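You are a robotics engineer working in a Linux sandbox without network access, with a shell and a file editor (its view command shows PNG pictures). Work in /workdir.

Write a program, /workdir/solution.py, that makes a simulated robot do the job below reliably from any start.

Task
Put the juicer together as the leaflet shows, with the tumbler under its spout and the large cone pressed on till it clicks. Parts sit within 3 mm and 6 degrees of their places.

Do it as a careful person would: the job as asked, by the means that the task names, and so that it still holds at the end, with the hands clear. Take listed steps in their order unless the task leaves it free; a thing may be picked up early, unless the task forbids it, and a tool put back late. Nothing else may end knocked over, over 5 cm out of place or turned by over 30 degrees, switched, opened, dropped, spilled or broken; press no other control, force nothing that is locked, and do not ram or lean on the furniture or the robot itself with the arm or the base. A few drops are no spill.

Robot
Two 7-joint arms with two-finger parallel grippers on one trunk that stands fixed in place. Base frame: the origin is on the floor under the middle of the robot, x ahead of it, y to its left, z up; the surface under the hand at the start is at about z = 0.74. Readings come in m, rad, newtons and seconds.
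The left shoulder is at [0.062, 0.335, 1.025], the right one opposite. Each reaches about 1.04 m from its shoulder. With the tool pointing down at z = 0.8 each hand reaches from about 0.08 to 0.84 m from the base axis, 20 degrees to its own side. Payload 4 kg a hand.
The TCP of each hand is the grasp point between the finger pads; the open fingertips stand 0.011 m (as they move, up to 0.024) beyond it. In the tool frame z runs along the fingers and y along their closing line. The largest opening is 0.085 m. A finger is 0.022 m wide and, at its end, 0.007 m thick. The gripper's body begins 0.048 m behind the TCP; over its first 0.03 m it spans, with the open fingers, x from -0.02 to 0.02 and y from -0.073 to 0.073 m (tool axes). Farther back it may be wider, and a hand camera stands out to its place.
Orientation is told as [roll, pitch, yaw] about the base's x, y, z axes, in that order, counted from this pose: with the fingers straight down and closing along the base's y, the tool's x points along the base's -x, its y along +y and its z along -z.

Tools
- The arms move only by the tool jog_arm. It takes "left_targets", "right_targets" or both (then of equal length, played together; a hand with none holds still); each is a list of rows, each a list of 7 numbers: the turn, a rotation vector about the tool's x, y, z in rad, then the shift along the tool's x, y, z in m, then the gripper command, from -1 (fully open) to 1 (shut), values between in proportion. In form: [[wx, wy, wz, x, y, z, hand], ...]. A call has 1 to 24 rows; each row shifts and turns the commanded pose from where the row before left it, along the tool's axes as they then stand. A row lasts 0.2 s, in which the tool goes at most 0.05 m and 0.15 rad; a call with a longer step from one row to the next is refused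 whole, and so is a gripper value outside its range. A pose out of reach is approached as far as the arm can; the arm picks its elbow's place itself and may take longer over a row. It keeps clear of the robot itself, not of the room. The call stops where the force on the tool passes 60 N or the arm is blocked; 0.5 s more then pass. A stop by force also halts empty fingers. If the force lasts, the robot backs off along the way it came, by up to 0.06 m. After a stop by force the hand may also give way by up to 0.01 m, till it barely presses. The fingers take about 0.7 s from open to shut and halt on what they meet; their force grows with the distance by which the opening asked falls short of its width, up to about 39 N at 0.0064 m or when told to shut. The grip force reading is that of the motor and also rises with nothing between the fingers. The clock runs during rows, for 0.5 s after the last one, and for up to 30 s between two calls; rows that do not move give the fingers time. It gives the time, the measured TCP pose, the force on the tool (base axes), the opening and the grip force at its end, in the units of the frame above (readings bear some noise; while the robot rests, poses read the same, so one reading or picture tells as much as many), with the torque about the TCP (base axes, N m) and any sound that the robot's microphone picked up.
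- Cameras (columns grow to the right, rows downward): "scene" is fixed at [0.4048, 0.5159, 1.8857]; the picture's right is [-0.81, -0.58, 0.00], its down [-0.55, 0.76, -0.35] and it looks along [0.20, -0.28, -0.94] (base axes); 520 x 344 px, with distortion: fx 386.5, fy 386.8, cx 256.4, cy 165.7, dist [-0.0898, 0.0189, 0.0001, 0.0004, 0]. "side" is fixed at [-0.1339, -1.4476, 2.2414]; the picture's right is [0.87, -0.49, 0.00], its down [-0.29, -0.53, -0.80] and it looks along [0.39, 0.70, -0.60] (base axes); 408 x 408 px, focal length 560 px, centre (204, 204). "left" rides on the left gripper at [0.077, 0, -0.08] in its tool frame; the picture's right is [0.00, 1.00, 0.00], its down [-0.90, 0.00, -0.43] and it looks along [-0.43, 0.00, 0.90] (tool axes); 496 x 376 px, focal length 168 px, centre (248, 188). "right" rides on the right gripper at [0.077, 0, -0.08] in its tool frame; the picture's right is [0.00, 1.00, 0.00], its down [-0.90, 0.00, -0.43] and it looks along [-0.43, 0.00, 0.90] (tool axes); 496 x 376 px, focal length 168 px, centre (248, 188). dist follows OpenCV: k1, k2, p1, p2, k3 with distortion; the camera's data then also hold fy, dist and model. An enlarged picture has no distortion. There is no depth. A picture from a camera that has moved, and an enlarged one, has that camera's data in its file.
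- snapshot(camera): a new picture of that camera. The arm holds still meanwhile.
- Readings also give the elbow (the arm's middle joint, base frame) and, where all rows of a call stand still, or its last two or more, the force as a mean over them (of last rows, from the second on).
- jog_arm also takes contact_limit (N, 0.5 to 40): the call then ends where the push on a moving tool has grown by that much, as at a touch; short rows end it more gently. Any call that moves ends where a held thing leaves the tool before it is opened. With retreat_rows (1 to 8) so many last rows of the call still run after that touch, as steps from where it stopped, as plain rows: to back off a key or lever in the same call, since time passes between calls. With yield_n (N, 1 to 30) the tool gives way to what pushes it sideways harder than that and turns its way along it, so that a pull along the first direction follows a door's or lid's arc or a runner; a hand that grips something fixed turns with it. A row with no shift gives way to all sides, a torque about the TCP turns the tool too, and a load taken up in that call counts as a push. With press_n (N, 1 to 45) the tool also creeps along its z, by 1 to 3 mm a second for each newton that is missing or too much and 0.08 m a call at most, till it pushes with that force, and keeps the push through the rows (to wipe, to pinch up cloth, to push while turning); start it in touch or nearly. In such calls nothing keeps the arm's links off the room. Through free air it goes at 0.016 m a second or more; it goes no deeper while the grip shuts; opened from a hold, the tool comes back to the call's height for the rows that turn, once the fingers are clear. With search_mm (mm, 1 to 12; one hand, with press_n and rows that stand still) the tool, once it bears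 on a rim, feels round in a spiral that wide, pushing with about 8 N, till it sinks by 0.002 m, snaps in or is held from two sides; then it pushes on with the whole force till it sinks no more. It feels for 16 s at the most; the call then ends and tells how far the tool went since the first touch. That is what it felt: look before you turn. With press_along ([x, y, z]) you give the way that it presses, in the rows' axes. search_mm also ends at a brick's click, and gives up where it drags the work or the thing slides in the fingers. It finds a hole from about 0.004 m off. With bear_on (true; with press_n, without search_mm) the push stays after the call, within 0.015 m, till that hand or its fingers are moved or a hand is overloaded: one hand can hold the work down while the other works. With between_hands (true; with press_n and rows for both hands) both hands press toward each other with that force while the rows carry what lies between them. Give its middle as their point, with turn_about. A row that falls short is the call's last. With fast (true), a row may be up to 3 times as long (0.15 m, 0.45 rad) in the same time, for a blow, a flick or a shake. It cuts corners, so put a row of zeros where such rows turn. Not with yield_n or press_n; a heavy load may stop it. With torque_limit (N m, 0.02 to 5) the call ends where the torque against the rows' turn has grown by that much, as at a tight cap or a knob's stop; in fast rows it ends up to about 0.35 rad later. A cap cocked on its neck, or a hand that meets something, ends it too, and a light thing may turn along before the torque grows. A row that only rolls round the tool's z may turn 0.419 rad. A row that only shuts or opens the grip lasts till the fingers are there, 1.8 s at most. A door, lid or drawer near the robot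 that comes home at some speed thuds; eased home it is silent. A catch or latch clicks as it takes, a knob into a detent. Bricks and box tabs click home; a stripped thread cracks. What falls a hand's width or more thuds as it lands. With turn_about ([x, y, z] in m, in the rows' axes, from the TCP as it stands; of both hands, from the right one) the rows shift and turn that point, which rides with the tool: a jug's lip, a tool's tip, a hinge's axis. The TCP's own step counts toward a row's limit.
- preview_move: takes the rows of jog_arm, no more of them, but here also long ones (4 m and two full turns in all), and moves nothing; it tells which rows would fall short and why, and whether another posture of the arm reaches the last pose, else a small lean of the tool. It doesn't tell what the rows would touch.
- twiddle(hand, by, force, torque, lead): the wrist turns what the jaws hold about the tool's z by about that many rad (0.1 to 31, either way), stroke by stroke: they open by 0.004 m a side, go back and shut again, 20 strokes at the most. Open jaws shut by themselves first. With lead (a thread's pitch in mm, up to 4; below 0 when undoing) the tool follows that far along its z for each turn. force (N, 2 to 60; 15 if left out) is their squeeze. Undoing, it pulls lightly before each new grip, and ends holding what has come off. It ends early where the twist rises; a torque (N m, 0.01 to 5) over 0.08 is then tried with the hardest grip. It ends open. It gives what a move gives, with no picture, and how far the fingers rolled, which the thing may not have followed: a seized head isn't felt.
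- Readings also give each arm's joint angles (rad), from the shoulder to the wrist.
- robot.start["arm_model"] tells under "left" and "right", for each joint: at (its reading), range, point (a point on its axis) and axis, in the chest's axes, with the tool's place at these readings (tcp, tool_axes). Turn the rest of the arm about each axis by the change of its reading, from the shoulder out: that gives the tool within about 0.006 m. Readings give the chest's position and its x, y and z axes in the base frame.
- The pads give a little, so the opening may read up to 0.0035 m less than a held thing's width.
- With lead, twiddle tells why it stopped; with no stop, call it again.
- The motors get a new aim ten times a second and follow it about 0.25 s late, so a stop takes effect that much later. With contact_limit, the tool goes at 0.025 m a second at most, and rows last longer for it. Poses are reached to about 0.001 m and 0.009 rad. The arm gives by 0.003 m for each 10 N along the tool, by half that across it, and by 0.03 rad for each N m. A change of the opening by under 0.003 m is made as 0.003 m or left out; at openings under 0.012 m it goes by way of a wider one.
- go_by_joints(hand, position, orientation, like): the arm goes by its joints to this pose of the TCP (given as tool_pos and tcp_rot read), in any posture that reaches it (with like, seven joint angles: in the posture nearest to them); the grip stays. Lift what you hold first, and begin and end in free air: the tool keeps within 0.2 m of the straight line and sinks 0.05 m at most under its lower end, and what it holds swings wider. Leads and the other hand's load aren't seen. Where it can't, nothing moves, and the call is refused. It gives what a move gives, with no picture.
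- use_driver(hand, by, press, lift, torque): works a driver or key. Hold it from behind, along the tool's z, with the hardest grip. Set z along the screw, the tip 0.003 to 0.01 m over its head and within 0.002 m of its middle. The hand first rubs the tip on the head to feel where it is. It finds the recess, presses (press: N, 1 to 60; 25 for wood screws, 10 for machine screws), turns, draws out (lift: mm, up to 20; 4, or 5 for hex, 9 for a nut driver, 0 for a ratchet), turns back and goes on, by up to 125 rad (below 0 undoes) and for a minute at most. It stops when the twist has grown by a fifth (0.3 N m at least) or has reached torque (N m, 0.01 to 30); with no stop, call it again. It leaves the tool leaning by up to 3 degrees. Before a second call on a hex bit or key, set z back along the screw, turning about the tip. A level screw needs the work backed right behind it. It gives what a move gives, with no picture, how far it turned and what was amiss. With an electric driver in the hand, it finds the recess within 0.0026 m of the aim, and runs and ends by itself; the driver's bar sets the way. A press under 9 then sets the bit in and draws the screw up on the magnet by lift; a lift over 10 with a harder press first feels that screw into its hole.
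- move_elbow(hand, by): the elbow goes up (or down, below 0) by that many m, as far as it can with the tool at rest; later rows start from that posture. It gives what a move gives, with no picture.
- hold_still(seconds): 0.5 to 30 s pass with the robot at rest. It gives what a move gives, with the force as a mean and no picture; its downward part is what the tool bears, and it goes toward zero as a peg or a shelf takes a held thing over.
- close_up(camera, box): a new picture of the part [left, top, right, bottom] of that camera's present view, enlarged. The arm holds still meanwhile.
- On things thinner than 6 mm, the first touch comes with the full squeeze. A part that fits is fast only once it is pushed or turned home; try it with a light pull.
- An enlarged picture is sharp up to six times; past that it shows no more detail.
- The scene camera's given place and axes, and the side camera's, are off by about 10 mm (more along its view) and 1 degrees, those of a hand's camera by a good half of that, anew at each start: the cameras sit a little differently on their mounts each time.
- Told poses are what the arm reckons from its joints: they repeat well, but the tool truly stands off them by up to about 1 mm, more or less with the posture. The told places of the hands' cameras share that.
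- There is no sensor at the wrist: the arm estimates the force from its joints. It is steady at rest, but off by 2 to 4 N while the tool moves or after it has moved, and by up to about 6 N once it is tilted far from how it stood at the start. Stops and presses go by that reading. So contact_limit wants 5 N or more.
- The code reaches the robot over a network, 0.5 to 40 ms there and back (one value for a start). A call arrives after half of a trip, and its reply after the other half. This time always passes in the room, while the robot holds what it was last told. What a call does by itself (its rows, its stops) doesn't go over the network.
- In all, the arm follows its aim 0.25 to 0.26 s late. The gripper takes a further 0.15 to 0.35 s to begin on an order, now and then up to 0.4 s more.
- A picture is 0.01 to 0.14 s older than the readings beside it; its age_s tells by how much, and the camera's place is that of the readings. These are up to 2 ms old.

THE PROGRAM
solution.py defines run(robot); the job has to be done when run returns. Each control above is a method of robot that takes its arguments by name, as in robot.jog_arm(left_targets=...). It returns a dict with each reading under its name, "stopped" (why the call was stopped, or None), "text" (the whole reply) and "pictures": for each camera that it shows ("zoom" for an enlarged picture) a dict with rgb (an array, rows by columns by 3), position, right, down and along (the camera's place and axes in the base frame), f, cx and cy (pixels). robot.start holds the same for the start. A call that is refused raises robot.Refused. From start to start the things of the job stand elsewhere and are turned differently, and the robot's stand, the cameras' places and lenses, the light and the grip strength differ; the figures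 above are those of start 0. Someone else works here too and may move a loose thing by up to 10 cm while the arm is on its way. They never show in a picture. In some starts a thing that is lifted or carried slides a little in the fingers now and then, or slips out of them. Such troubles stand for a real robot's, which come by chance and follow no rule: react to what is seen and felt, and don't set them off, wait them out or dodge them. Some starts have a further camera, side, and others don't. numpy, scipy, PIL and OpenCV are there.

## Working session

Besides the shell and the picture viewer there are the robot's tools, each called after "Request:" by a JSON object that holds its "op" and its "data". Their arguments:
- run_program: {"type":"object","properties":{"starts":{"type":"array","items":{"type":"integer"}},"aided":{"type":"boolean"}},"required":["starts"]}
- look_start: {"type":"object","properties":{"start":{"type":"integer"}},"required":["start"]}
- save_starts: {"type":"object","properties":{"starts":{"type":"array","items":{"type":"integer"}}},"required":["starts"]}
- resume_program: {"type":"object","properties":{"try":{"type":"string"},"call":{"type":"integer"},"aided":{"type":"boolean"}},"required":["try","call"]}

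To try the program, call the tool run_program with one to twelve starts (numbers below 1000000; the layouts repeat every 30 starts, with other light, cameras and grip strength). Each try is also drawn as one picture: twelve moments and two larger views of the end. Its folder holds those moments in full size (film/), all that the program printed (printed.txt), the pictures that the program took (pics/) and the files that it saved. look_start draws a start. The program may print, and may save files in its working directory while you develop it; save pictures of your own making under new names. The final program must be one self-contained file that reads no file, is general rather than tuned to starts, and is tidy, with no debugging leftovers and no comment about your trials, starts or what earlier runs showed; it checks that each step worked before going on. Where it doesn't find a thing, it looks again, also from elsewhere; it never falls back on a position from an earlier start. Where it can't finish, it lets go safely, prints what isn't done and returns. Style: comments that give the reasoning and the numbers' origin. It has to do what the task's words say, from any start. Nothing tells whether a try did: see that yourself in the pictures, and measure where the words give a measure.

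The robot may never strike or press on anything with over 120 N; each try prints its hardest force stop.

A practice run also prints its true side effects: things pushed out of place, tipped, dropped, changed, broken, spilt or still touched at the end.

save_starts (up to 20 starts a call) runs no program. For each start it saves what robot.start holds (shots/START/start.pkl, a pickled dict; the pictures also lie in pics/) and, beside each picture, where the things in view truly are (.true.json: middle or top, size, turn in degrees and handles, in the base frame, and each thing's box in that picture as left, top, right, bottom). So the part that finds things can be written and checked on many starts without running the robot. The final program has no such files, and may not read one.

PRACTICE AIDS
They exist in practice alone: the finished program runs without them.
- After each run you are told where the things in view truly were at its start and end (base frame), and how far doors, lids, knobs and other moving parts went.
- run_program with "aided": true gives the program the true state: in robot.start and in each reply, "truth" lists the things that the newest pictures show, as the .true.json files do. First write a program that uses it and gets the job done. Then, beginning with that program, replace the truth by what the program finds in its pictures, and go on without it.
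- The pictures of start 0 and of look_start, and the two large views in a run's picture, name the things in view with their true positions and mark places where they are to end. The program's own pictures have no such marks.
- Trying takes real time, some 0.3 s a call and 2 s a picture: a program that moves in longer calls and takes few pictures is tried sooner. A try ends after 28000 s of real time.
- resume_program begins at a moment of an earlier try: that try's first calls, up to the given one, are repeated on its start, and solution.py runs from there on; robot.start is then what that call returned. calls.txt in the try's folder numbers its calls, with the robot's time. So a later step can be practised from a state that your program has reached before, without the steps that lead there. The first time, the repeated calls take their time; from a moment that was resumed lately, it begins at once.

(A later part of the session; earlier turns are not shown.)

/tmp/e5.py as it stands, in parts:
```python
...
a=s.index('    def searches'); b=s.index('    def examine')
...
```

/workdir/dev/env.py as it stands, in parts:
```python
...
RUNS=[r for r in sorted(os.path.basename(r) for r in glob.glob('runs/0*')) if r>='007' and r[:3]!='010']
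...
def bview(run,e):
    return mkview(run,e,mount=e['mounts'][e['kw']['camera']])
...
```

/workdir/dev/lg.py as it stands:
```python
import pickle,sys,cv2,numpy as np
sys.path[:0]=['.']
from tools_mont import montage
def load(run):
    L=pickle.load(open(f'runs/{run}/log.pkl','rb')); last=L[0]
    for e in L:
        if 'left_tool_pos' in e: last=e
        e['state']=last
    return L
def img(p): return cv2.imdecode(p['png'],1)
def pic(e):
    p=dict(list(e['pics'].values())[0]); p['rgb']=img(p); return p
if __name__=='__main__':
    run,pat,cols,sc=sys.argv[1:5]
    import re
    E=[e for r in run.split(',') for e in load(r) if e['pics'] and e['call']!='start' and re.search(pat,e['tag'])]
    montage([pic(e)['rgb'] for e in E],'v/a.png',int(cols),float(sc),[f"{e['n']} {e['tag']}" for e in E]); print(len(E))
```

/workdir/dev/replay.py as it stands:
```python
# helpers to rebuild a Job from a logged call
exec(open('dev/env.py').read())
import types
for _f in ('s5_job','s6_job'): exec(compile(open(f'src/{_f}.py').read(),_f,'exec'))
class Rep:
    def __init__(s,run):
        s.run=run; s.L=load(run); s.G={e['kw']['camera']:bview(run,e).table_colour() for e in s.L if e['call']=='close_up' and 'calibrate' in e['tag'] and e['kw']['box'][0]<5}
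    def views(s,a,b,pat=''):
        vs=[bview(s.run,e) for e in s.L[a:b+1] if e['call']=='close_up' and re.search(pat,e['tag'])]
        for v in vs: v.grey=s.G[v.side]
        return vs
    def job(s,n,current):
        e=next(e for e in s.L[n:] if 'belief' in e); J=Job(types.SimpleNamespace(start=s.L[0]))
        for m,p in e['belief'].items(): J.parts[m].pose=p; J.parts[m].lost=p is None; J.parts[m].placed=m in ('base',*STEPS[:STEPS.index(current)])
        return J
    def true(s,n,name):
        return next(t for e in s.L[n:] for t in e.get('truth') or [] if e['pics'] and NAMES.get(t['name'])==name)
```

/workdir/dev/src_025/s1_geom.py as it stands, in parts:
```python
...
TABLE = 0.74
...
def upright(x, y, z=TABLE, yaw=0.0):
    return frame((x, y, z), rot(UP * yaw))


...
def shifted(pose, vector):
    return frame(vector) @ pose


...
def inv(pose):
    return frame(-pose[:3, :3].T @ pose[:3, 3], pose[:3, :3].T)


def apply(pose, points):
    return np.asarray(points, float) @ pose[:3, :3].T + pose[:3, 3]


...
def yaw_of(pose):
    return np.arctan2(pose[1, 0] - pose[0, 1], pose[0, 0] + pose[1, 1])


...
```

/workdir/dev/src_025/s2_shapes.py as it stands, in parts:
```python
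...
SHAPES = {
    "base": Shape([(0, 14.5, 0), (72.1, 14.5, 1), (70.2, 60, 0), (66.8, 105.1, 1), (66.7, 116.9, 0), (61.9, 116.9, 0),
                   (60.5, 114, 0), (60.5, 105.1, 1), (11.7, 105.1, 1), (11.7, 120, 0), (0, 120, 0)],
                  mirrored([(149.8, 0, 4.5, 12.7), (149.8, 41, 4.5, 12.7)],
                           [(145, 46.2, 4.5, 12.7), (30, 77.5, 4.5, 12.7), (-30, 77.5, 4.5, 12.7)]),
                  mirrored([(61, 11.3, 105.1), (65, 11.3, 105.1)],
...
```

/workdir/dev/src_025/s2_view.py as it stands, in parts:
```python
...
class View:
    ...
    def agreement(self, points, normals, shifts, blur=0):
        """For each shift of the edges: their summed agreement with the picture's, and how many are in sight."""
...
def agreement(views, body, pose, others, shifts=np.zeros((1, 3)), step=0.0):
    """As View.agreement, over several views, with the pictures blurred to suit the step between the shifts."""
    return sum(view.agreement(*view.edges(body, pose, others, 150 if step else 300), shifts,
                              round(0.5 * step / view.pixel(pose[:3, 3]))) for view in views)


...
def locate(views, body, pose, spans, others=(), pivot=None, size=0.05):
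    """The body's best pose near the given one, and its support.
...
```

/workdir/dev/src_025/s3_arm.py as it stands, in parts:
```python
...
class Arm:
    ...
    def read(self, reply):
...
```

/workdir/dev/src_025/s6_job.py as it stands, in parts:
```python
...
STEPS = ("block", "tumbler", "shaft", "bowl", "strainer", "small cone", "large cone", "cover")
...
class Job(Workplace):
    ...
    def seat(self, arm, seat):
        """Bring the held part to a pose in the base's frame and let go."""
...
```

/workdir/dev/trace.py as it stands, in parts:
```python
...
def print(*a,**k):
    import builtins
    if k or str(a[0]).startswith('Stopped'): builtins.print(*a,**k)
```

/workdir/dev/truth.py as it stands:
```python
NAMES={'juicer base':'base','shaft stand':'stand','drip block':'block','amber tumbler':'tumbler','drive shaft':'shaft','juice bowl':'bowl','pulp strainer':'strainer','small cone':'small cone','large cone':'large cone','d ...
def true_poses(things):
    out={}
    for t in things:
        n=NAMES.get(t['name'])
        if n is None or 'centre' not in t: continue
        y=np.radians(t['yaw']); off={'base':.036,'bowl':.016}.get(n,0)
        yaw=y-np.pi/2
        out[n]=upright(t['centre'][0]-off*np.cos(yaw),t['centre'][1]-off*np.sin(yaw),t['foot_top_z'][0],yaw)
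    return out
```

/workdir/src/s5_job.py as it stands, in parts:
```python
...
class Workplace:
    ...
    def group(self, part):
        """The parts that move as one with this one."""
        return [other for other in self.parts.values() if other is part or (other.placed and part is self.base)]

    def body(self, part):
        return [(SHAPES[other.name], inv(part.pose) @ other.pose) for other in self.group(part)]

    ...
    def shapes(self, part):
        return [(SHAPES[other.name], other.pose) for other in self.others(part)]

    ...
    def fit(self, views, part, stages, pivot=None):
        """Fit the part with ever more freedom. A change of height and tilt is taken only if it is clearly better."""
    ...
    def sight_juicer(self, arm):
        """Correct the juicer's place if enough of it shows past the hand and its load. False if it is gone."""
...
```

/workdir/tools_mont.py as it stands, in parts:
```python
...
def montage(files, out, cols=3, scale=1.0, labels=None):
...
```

```bash
cd /workdir && cat > /tmp/t.py <<'E'
import re,glob,numpy as np
np.set_printoptions(precision=2,suppress=True)
D={}
for f in glob.glob('runs/02[245]*/trace.txt'):
    cur='';ph=''
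    for l in open(f):
        m=re.search(r'attend =+ (.*)',l)
        if m: cur=m[1]+('2' if cur=='cover' else ''); ph='pre'
        if ' seat' in l: ph='seat'
        if 'work_in [' in l: ph='post'
        m=re.search(r'fit (\w+) ([a-z ]+) (\d\.\d+) .*err \[([^\]]*)\]',l)
        if m and float(m[3])>.45 and (m[2]=='base' or ph=='post'):
            e=np.array(m[4].split(),float)[:2]
            if abs(e).max()<5: D.setdefault((cur,ph,m[1],m[2]),[]).append([*e,float(m[3])])
for k,v in D.items():
    if len(v)>5: print(k,len(v),np.mean(v,0),np.std(v,0)[:2])
E
python /tmp/t.py; awk '/attend =+ large/,0' runs/025_start101/trace.txt | cut -c1-140
```

```text
('base', 'pre', 'confirm1', 'base') 34 [-0.12  0.11  0.82] [0.76 0.6 ]
('block', 'seat', 'sight_juicer1', 'base') 18 [ 0.16 -0.08  0.72] [0.61 0.53]
('block', 'post', 'sight_juicer1', 'base') 33 [0.01 0.17 0.78] [0.77 0.5 ]
('block', 'post', 'confirm1', 'block') 33 [-0.02 -0.02  0.9 ] [0.56 0.57]
('tumbler', 'pre', 'confirm1', 'base') 12 [-0.13  0.23  0.84] [0.33 0.5 ]
('tumbler', 'seat', 'sight_juicer1', 'base') 31 [-0.15  0.12  0.7 ] [0.8  0.48]
('tumbler', 'post', 'sight_juicer1', 'base') 32 [-0.14  0.08  0.83] [0.77 0.48]
('tumbler', 'post', 'confirm1', 'tumbler') 32 [-0.06  0.04  0.9 ] [0.6  0.53]
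('shaft', 'seat', 'sight_juicer1', 'base') 32 [0.19 0.29 0.79] [0.63 0.81]
('shaft', 'post', 'sight_juicer1', 'base') 31 [-0.13 -0.03  0.81] [0.78 0.64]
('shaft', 'post', 'confirm1', 'shaft') 31 [-0.08 -0.    0.77] [0.61 0.49]
('bowl', 'pre', 'confirm1', 'base') 14 [-0.03  0.07  0.79] [0.63 0.47]
('bowl', 'post', 'sight_juicer1', 'base') 34 [-0.2  -0.1   0.67] [0.65 0.62]
('bowl', 'post', 'confirm1', 'bowl') 34 [-0.08  0.09  0.78] [0.76 0.84]
('strainer', 'pre', 'confirm1', 'base') 34 [-0.11 -0.17  0.71] [0.69 0.69]
('strainer', 'post', 'confirm1', 'strainer') 30 [-0.   -0.07  0.76] [0.45 0.54]
('small cone', 'pre', 'confirm1', 'base') 17 [-0.39 -0.22  0.68] [0.89 0.56]
('small cone', 'seat', 'sight_juicer1', 'base') 10 [-0.65 -0.08  0.7 ] [0.93 0.99]
('small cone', 'post', 'sight_juicer1', 'base') 30 [-0.34 -0.03  0.71] [0.57 0.71]
('small cone', 'post', 'confirm1', 'small cone') 30 [-0.04  0.03  0.77] [0.55 0.6 ]
('large cone', 'pre', 'confirm1', 'base') 18 [-0.35 -0.29  0.63] [1.  0.9]
('large cone', 'seat', 'confirm1', 'base') 14 [ 0.24 -0.38  0.62] [0.93 1.58]
('large cone', 'seat', 'sight_juicer1', 'base') 8 [-0.09 -0.21  0.7 ] [0.47 0.99]
('large cone', 'post', 'sight_juicer1', 'base') 28 [-0.26 -0.11  0.72] [0.86 0.96]
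('large cone', 'post', 'confirm1', 'large cone') 28 [-0.11  0.13  0.66] [0.74 0.63]
('large cone', 'post', 'confirm2', 'large cone') 24 [-0.03  0.33  0.65] [0.7  0.61]
('large cone', 'post', 'confirm3', 'large cone') 23 [-0.1   0.41  0.66] [0.6  0.56]
('cover', 'post', 'confirm1', 'cover') 36 [0.29 0.08 0.64] [1.22 0.77]
('cover', 'post', 'confirm2', 'cover') 31 [-0.23  0.03  0.78] [0.56 0.73]
('shaft', 'pre', 'confirm1', 'base') 18 [-0.03 -0.12  0.81] [0.68 0.6 ]
('strainer', 'seat', 'sight_juicer1', 'base') 13 [-0.35  0.35  0.8 ] [0.46 0.37]
('cover', 'pre', 'confirm1', 'base') 14 [-0.42 -0.01  0.65] [0.72 0.43]
('block', 'pre', 'confirm1', 'base') 20 [-0.17  0.12  0.83] [0.79 0.64]
('strainer', 'seat', 'confirm1', 'base') 11 [-0.17  0.4   0.72] [0.46 0.39]
('large cone', 'seat', 'confirm2', 'base') 8 [ 0.49 -0.41  0.63] [1.26 0.92]
('block', 'seat', 'confirm1', 'base') 7 [-0.54  0.11  0.84] [1.05 0.43]
('bowl', 'post', 'measure1', 'bowl') 6 [-0.13 -0.07  0.74] [0.21 0.29]
('cover', 'post', 'measure1', 'cover') 18 [ 0.16 -0.53  0.69] [0.55 0.37]
('cover', 'post', 'check_hold1', 'cover') 9 [ 0.09 -0.57  0.7 ] [0.34 0.33]
 263  418.4  attend ======== large cone
 263  418.4    examine large cone
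 265  424.9      fit confirm1 large cone 0.79 tilt 0.0/0 err [-0.2 -0.2  0.0] moved [-0.8 -0.1  0.0]
 265  424.9    misfit 43.22 
 265  424.9    take left lean 15/15
 268  429.2      fit measure1 large cone 0.71 tilt 0.0/0 err [-0.5 -0.1  0.0] moved [-0.3  0.1  0.0]
 275  434.5      fit measure1 large cone 0.63 tilt 0.0/0 err [-0.1 -0.2  0.0] moved [ 0.4 -0.1  0.0]
 276  436.6    take gap 56.9
 278  437.5    fit check_hold1 large cone 0.71 tilt 0.0/0 err [-0.6  0.4  0.1] moved [-0.1  0.0  0.0]
 278  437.5    seat 
 281  444.6      fit check_hold1 large cone 0.56 tilt 0.2/0 err [-0.4 -0.5 -0.0] moved [0.0 0.0 0.0]
 282  444.6      work_in TRUE rel [  0.2   2.4 199.0] yaw -46 tilt 0
 287  453.5        lower -0.6 F [ 0.6  1.8 -1.3] 
 287  453.5      work_in [ 0.1 -0.3 -0.6]
 292  458.7    examine large cone
 294  460.7      fit sight_juicer1 base 0.71 tilt 0.0/0 err [-1.6 -1.4  0.0] yaw -0.6 moved [-0.6 -0.4  0.0]
 295  460.7      fit confirm1 large cone 0.60 tilt 0.0/0 err [-0.2  0.2  0.0] moved [1.3 1.2 0.0]
 297  465.1      fit confirm2 large cone 0.63 tilt 0.0/0 err [0.2 1.2 0.0] moved [1.7 2.2 0.0]
 299  471.2      fit confirm3 large cone 0.61 tilt 0.0/0 err [-0.2  0.7  0.0] moved [1.4 1.7 0.0]
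 299  471.2    misfit 0.41 TRUE rel [ -0.5   0.3 138.0] yaw -45 tilt 0
 299  471.2    click 
 314  492.1      HEARD snap
 316  495.7    click ok
 316  495.7  attend ======== cover
 316  495.7    examine cover
 318  499.3      fit confirm1 cover 0.57 tilt 0.0/0 err [ 0.8 -0.5  0.0] moved [0.7 0.2 0.0]
 322  507.6      fit confirm2 cover 0.73 tilt 0.0/0 err [-0.1 -0.7  0.0] moved [-0.2 -0.0  0.0]
 322  507.6    misfit 76.83 
 322  507.6    take left lean 15/15
 326  518.2      fit measure1 cover 0.69 tilt 0.0/0 err [ 0.0 -0.2  0.0] moved [0.1 0.5 0.0]
 333  523.7      fit measure1 cover 0.71 tilt 0.0/0 err [-0.2 -0.3  0.0] moved [-0.3 -0.1  0.0]
 334  525.4    take gap 24.0
 336  526.3    fit check_hold1 cover 0.66 tilt 0.0/0 err [-0.4  0.3 -0.2] moved [0.1 0.1 0.0]
 336  526.3    seat 
 339  535.1      fit check_hold1 cover 0.59 tilt 0.3/0 err [ 0.5 -0.9 -0.5] moved [ 0.0 -0.0  0.0]
 340  535.1      work_in TRUE rel [  0.3   1.4 214.0] yaw -28 tilt 0
 345  543.5        lower -0.0 F [0.6 1.3 1.0] 
 345  543.5      work_in [-0.8  0.9 -0.0]
 350  548.7    examine cover
 353  550.1      fit confirm1 cover 0.62 tilt 0.0/0 err [-0.1 -0.3  0.0] moved [-1.1  1.1  0.0]
 355  553.6      fit confirm2 cover 0.74 tilt 0.0/0 err [-0.3 -0.5  0.0] moved [-1.2  0.9  0.0]
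 355  553.6    misfit 0.22 TRUE rel [  2.5   0.8 156.0] yaw -29 tilt 0
 355  553.6  attend ======== tumbler
 355  553.6    examine tumbler
 358  558.9      fit confirm1 tumbler 0.70 tilt 0.0/0 err [-0.5  0.0 -0.0] moved [1.9 0.1 0.0]
 361  566.2      fit confirm2 tumbler 0.68 tilt 0.0/0 err [-0.5  0.0 -0.0] moved [1.9 0.1 0.0]
 364  574.0      fit confirm3 tumbler 0.66 tilt 0.0/0 err [-0.6  0.1 -0.0] moved [1.9 0.2 0.0]
 364  574.0    misfit 0.67 TRUE rel [108.8   0.4  30.0] yaw -50 tilt 0
 366  579.9  END OK 2.6 real 1130 cpu 121
```

```bash
cd /workdir && cat > dev/t_ax.py <<'E'
exec(open('dev/replay.py').read())
np.set_printoptions(precision=2)
D={}
for run in [r for r in RUNS if re.search(sys.argv[1],r)]:
    R=Rep(run); L=R.L
    for e in L:
        m=re.search(r'^/attend:([\w ]+).*(sight_juicer[:\w ]*|confirm:base)$',e['tag'])
        if not m or e['call']!='close_up' or m[1]=='base': continue
        T=true_poses(e['truth'])
        if 'base' not in T: continue
        cur=m[1]
        try: J=R.job(e['n']+1,cur)
        except StopIteration: continue
        if cur=='tumbler' and J.parts['cover'].pose[2,3]>.85:
            cur='end'
            for n in STEPS: J.parts[n].placed=n!='tumbler'
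        ax=np.mean([T[n][:2,3] for n in ('base','shaft','small cone','large cone') if n in T and np.linalg.norm((T[n]-T['base'])[:2,3])<.003 and T[n][2,3]<.88],0)
        B=J.base.pose
        if np.linalg.norm(B[:2,3]-ax)>.005: continue
        v=bview(run,e); G=J.group(J.base)
        tight=[(SHAPES[p.name],upright(p.seat[0],0,p.pose[2,3]-TABLE,yaw_of(inv(B)@p.pose))) for p in G if p.name in ('base','block','shaft','small cone','large cone')]
        loose=[(SHAPES[p.name],p.pose) for p in G if p.name not in ('base','block','shaft','small cone','large cone')]+J.shapes(J.base)
        n=agreement([v],tight,B,loose)[1,0]
        if n<10: P,sh=B,0
        else: P,sh=locate([v],tight,B,[.003,.003,0,0,0,.02],loose,size=.08)
        D.setdefault((cur,'seat' if '/seat' in e['tag'] else 'post' if 'sight' in m[2] else 'pre'),[]).append([*(B[:2,3]-ax)*1e3,*(P[:2,3]-ax)*1e3,sh,n])
for k,v in D.items(): v=np.array(v); print(k,len(v),'old',np.sqrt((v[:,:2]**2).mean(0)),'new',np.sqrt((v[:,2:4]**2).mean(0)),'max',np.array([np.hypot(*v[:,:2].T).max(),np.hypot(*v[:,2:4].T).max()]),np.percentile(v[:,4],[10,50]),np.median(v[:,5]).round())
E
python dev/t_ax.py '^02[25]'
```

```text
('block', 'seat') 25 old [0.66 0.70] new [0.78 0.78] max [1.69 2.22] [0.68 0.72] 66.0
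('block', 'post') 25 old [0.81 0.67] new [0.85 0.66] max [2.57 2.99] [0.70 0.77] 147.0
('tumbler', 'seat') 24 old [0.79 0.65] new [0.74 0.66] max [2.36 2.16] [0.58 0.69] 79.0
('tumbler', 'post') 24 old [0.76 0.55] new [0.79 0.54] max [2.63 2.73] [0.80 0.83] 161.0
('shaft', 'pre') 14 old [0.76 0.65] new [0.74 0.64] max [2.49 2.44] [0.75 0.79] 184.0
('shaft', 'seat') 24 old [0.85 0.80] new [0.86 0.80] max [2.12 2.14] [0.73 0.77] 126.0
('shaft', 'post') 24 old [0.88 0.55] new [0.88 0.56] max [2.73 2.65] [0.75 0.79] 160.0
('bowl', 'pre') 11 old [0.66 0.25] new [0.69 0.27] max [1.62 1.52] [0.72 0.74] 185.0
('bowl', 'seat') 26 old [0.80 0.39] new [1.07 1.48] max [2.73 4.13] [0.02 0.11] 35.0
('bowl', 'post') 26 old [0.77 0.62] new [0.66 0.75] max [2.55 2.40] [0.48 0.61] 47.0
('strainer', 'pre') 31 old [0.76 0.69] new [0.69 0.42] max [2.08 2.76] [0.43 0.52] 63.0
('strainer', 'seat') 23 old [0.78 0.72] new [0.81 0.65] max [2.08 2.21] [0.17 0.34] 43.0
('strainer', 'post') 23 old [0.73 0.72] new [0.94 0.80] max [1.89 2.45] [0.36 0.42] 24.0
('small cone', 'pre') 15 old [0.89 0.74] new [0.74 0.43] max [2.15 1.85] [0.46 0.58] 80.0
('small cone', 'seat') 23 old [0.82 0.68] new [0.84 0.64] max [2.62 2.62] [0.00 0.00] 0.0
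('small cone', 'post') 23 old [0.76 0.69] new [0.76 0.69] max [1.79 1.79] [0.00 0.00] 7.0
('large cone', 'seat') 23 old [0.71 0.81] new [0.70 0.85] max [1.79 1.79] [0.00 0.00] 0.0
('large cone', 'post') 23 old [0.89 0.85] new [1.15 0.85] max [2.50 3.26] [0.30 0.46] 13.0
('cover', 'seat') 23 old [0.97 0.72] new [0.97 0.72] max [2.50 2.50] [0.00 0.00] 0.0
('cover', 'post') 23 old [0.97 0.71] new [0.97 0.71] max [2.50 2.50] [0.00 0.00] 7.0
('end', 'post') 24 old [0.97 0.73] new [0.62 0.47] max [2.50 2.02] [0.56 0.64] 39.0
('block', 'pre') 16 old [0.55 0.57] new [0.55 0.57] max [1.69 1.69] [0.81 0.84] 258.0
('tumbler', 'pre') 9 old [0.35 0.62] new [0.36 0.65] max [0.91 1.08] [0.81 0.85] 273.0
('cover', 'pre') 13 old [1.03 0.43] new [0.92 0.46] max [2.19 2.01] [0.52 0.65] 85.0
('end', 'pre') 1 old [0.78 1.05] new [0.57 0.38] max [1.31 0.68] [0.55 0.55] 44.0
('end', 'seat') 1 old [0.78 1.05] new [0.67 0.03] max [1.31 0.68] [0.23 0.23] 20.0
('large cone', 'pre') 10 old [0.91 0.77] new [0.92 0.64] max [1.81 2.00] [0.58 0.60] 74.0
```

```bash
cd /workdir && cat > dev/t_ax2.py <<'E'
exec(open('dev/replay.py').read())
np.set_printoptions(precision=2)
A=[]
for run in [r for r in RUNS if re.search(sys.argv[1],r)]:
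    R=Rep(run); L=R.L
    for e in L:
        if not re.search(r'^/attend:tumbler.*confirm:tumbler/sight_juicer',e['tag']) or e['call']!='close_up' or e['belief']['cover'][2,3]<.85: continue
        T=true_poses(e['truth']); J=R.job(e['n'],'tumbler')
        for n in STEPS: J.parts[n].placed=n!='tumbler'
        B=J.base.pose; v=bview(run,e); v2=bview(run,L[e['n']+1]); G=J.group(J.base); tum=J.parts['tumbler']
        tum.pose,s0=J.fit([v2],tum,[[.008,.008,0,0,0,0]])
        true=(T['tumbler']-T['block'])[:2,3]
        tight=[(SHAPES[p.name],inv(B)@p.pose) for p in G if p.name in ('base','block')]
        loose=[(SHAPES[p.name],p.pose) for p in G if p.name not in ('base','block')]+J.shapes(J.base)
        P1,s1=J.fit([v],J.base,[[0.004, 0.004, 0, 0, 0, 0.01], [0.012, 0.012, 0, 0, 0, 0.1]])
        P2,s2=locate([v],tight,B,[.004,.004,0,0,0,.01],loose,size=.08)
        P3,s3=J.fit([v2],J.base,[[0.004, 0.004, 0, 0, 0, 0]])
        P4,s4=J.fit([v2],J.parts['block'],[[0.004, 0.004, 0, 0, 0, 0]]); P4=shifted(B,P4[:3,3]-apply(B,[.11,0,.014]))
        row=[(tum.pose[:2,3]-apply(P,[.11,0,0])[:2]-true)*1e3 for P in (B,P1,P2,P3,P4)]; A.append(row)
        print(run,*row,np.array([s0,s1,s2,s3,s4]),agreement([v],J.body(J.base),B,J.shapes(J.base))[1,0].round()); break
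print(*np.sqrt((np.array(A)**2).mean(0)))
E
python dev/t_ax2.py '^02[25]'
```

```text
022_start60 [-1.13  0.30] [1.87 4.38] [-0.07  1.07] [-0.42  0.67] [0.11 0.35] [0.67 0.54 0.60 0.34 0.66] 41.0
022_start61 [-0.03 -1.69] [ 0.40 -0.70] [ 0.37 -0.07] [-0.53  0.05] [0.04 0.43] [0.69 0.71 0.76 0.31 0.64] 47.0
022_start63 [0.14 0.17] [-1.21 -0.42] [ 0.51 -0.37] [-0.30  0.24] [-0.69 -0.59] [0.67 0.58 0.76 0.42 0.69] 43.0
022_start66 [ 1.85 -2.60] [ 0.90 -1.51] [ 1.34 -0.86] [ 1.94 -2.54] [2.84 0.48] [0.72 0.69 0.80 0.37 0.58] 39.0
022_start67 [-0.32  0.54] [-0.76  0.73] [-0.50  0.51] [-0.69  0.96] [0.22 0.82] [0.72 0.65 0.72 0.40 0.74] 47.0
022_start71 [-1.53 -2.60] [-0.47 -4.70] [-0.73 -1.47] [-0.62 -1.00] [-0.26 -0.77] [0.74 0.71 0.72 0.46 0.75] 46.0
022_start73 [1.21 0.68] [1.46 2.04] [0.26 0.74] [0.16 1.34] [-0.06  0.28] [0.70 0.56 0.75 0.35 0.67] 47.0
022_start75 [-0.48 -1.32] [ 0.50 -1.00] [-0.51 -1.50] [-0.79 -1.30] [ 0.18 -0.53] [0.72 0.65 0.80 0.48 0.72] 48.0
022_start77 [0.12 0.40] [-0.37  0.39] [-0.67  0.41] [-0.79  0.65] [-0.22  0.20] [0.70 0.72 0.75 0.54 0.73] 42.0
022_start78 [ 1.14 -0.17] [0.72 0.61] [0.50 0.93] [0.46 1.12] [-0.17  0.96] [0.71 0.62 0.76 0.45 0.66] 46.0
022_start79 [-0.17 -1.24] [-1.85 -0.09] [-0.57 -0.00] [-0.43  0.15] [ 0.28 -0.12] [0.62 0.64 0.78 0.37 0.75] 44.0
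025_start100 [ 1.89 -0.57] [ 1.12 -0.45] [1.49 0.43] [-0.63 -0.12] [-0.20 -0.65] [0.75 0.63 0.71 0.40 0.22] 37.0
025_start101 [1.01 0.15] [0.75 0.26] [-0.75 -0.57] [-1.70 -0.12] [0.30 1.14] [0.70 0.56 0.74 0.30 0.19] 34.0
025_start102 [1.63 1.93] [0.96 2.86] [1.34 0.38] [0.32 0.01] [-0.16  1.23] [0.72 0.49 0.61 0.32 0.13] 37.0
025_start103 [ 0.49 -0.23] [0.74 0.42] [0.66 0.18] [ 0.68 -0.13] [-1.97  2.84] [0.74 0.60 0.61 0.43 0.25] 34.0
025_start104 [0.64 0.12] [ 0.71 -0.65] [ 0.37 -0.82] [ 0.02 -0.70] [1.30 1.36] [0.73 0.60 0.69 0.40 0.23] 32.0
025_start92 [-0.90 -0.36] [-0.51 -0.41] [-0.32 -0.49] [-0.42 -0.52] [3.15 2.19] [0.75 0.69 0.70 0.53 0.03] 34.0
025_start94 [0.72 1.31] [0.49 0.77] [-0.19  0.54] [-0.33  0.78] [-3.11  0.31] [0.72 0.67 0.63 0.43 0.17] 40.0
025_start95 [-0.90 -0.17] [-0.83 -0.27] [-0.91  0.93] [-1.52 -0.43] [-3.89  0.60] [0.64 0.64 0.60 0.44 0.21] 34.0
025_start96 [ 1.83 -0.29] [ 0.46 -1.38] [ 0.29 -0.57] [ 0.45 -0.10] [-2.54 -1.54] [0.71 0.61 0.62 0.41 0.17] 34.0
025_start97 [ 0.72 -0.89] [ 0.77 -1.28] [ 0.62 -0.95] [ 0.07 -0.85] [0.13 1.79] [0.75 0.67 0.72 0.50 0.19] 38.0
025_start98 [1.01 2.21] [0.97 1.39] [0.81 0.99] [1.41 1.11] [2.21 1.95] [0.75 0.68 0.66 0.38 0.29] 36.0
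025_start99 [-0.20  1.08] [0.27 1.56] [0.28 1.13] [0.21 0.69] [2.10 1.51] [0.74 0.58 0.79 0.47 0.42] 33.0
[1.05 1.21] [0.93 1.72] [0.71 0.79] [0.82 0.89] [1.68 1.21]
```

```bash
cd /workdir && cat > /tmp/t.py <<'E'
exec(open('dev/env.py').read())
ims=[];lab=[]
for run in ('022_start71','025_start101'):
    E=[e for e in load(run) if e['call']=='close_up' and e['tag'].startswith('/attend:tumbler') and e['belief']['cover'][2,3]>.85][:3]
    for e in E+E[:3-len(E)]:
        v=bview(run,e); ims.append(v.rgb); lab.append(f"{run} {e['n']} {v.camera[:3,3]*1e3}")
montage(ims,'v/a.png',3,1,lab)
E
python /tmp/t.py
```

```text
(no output)
```

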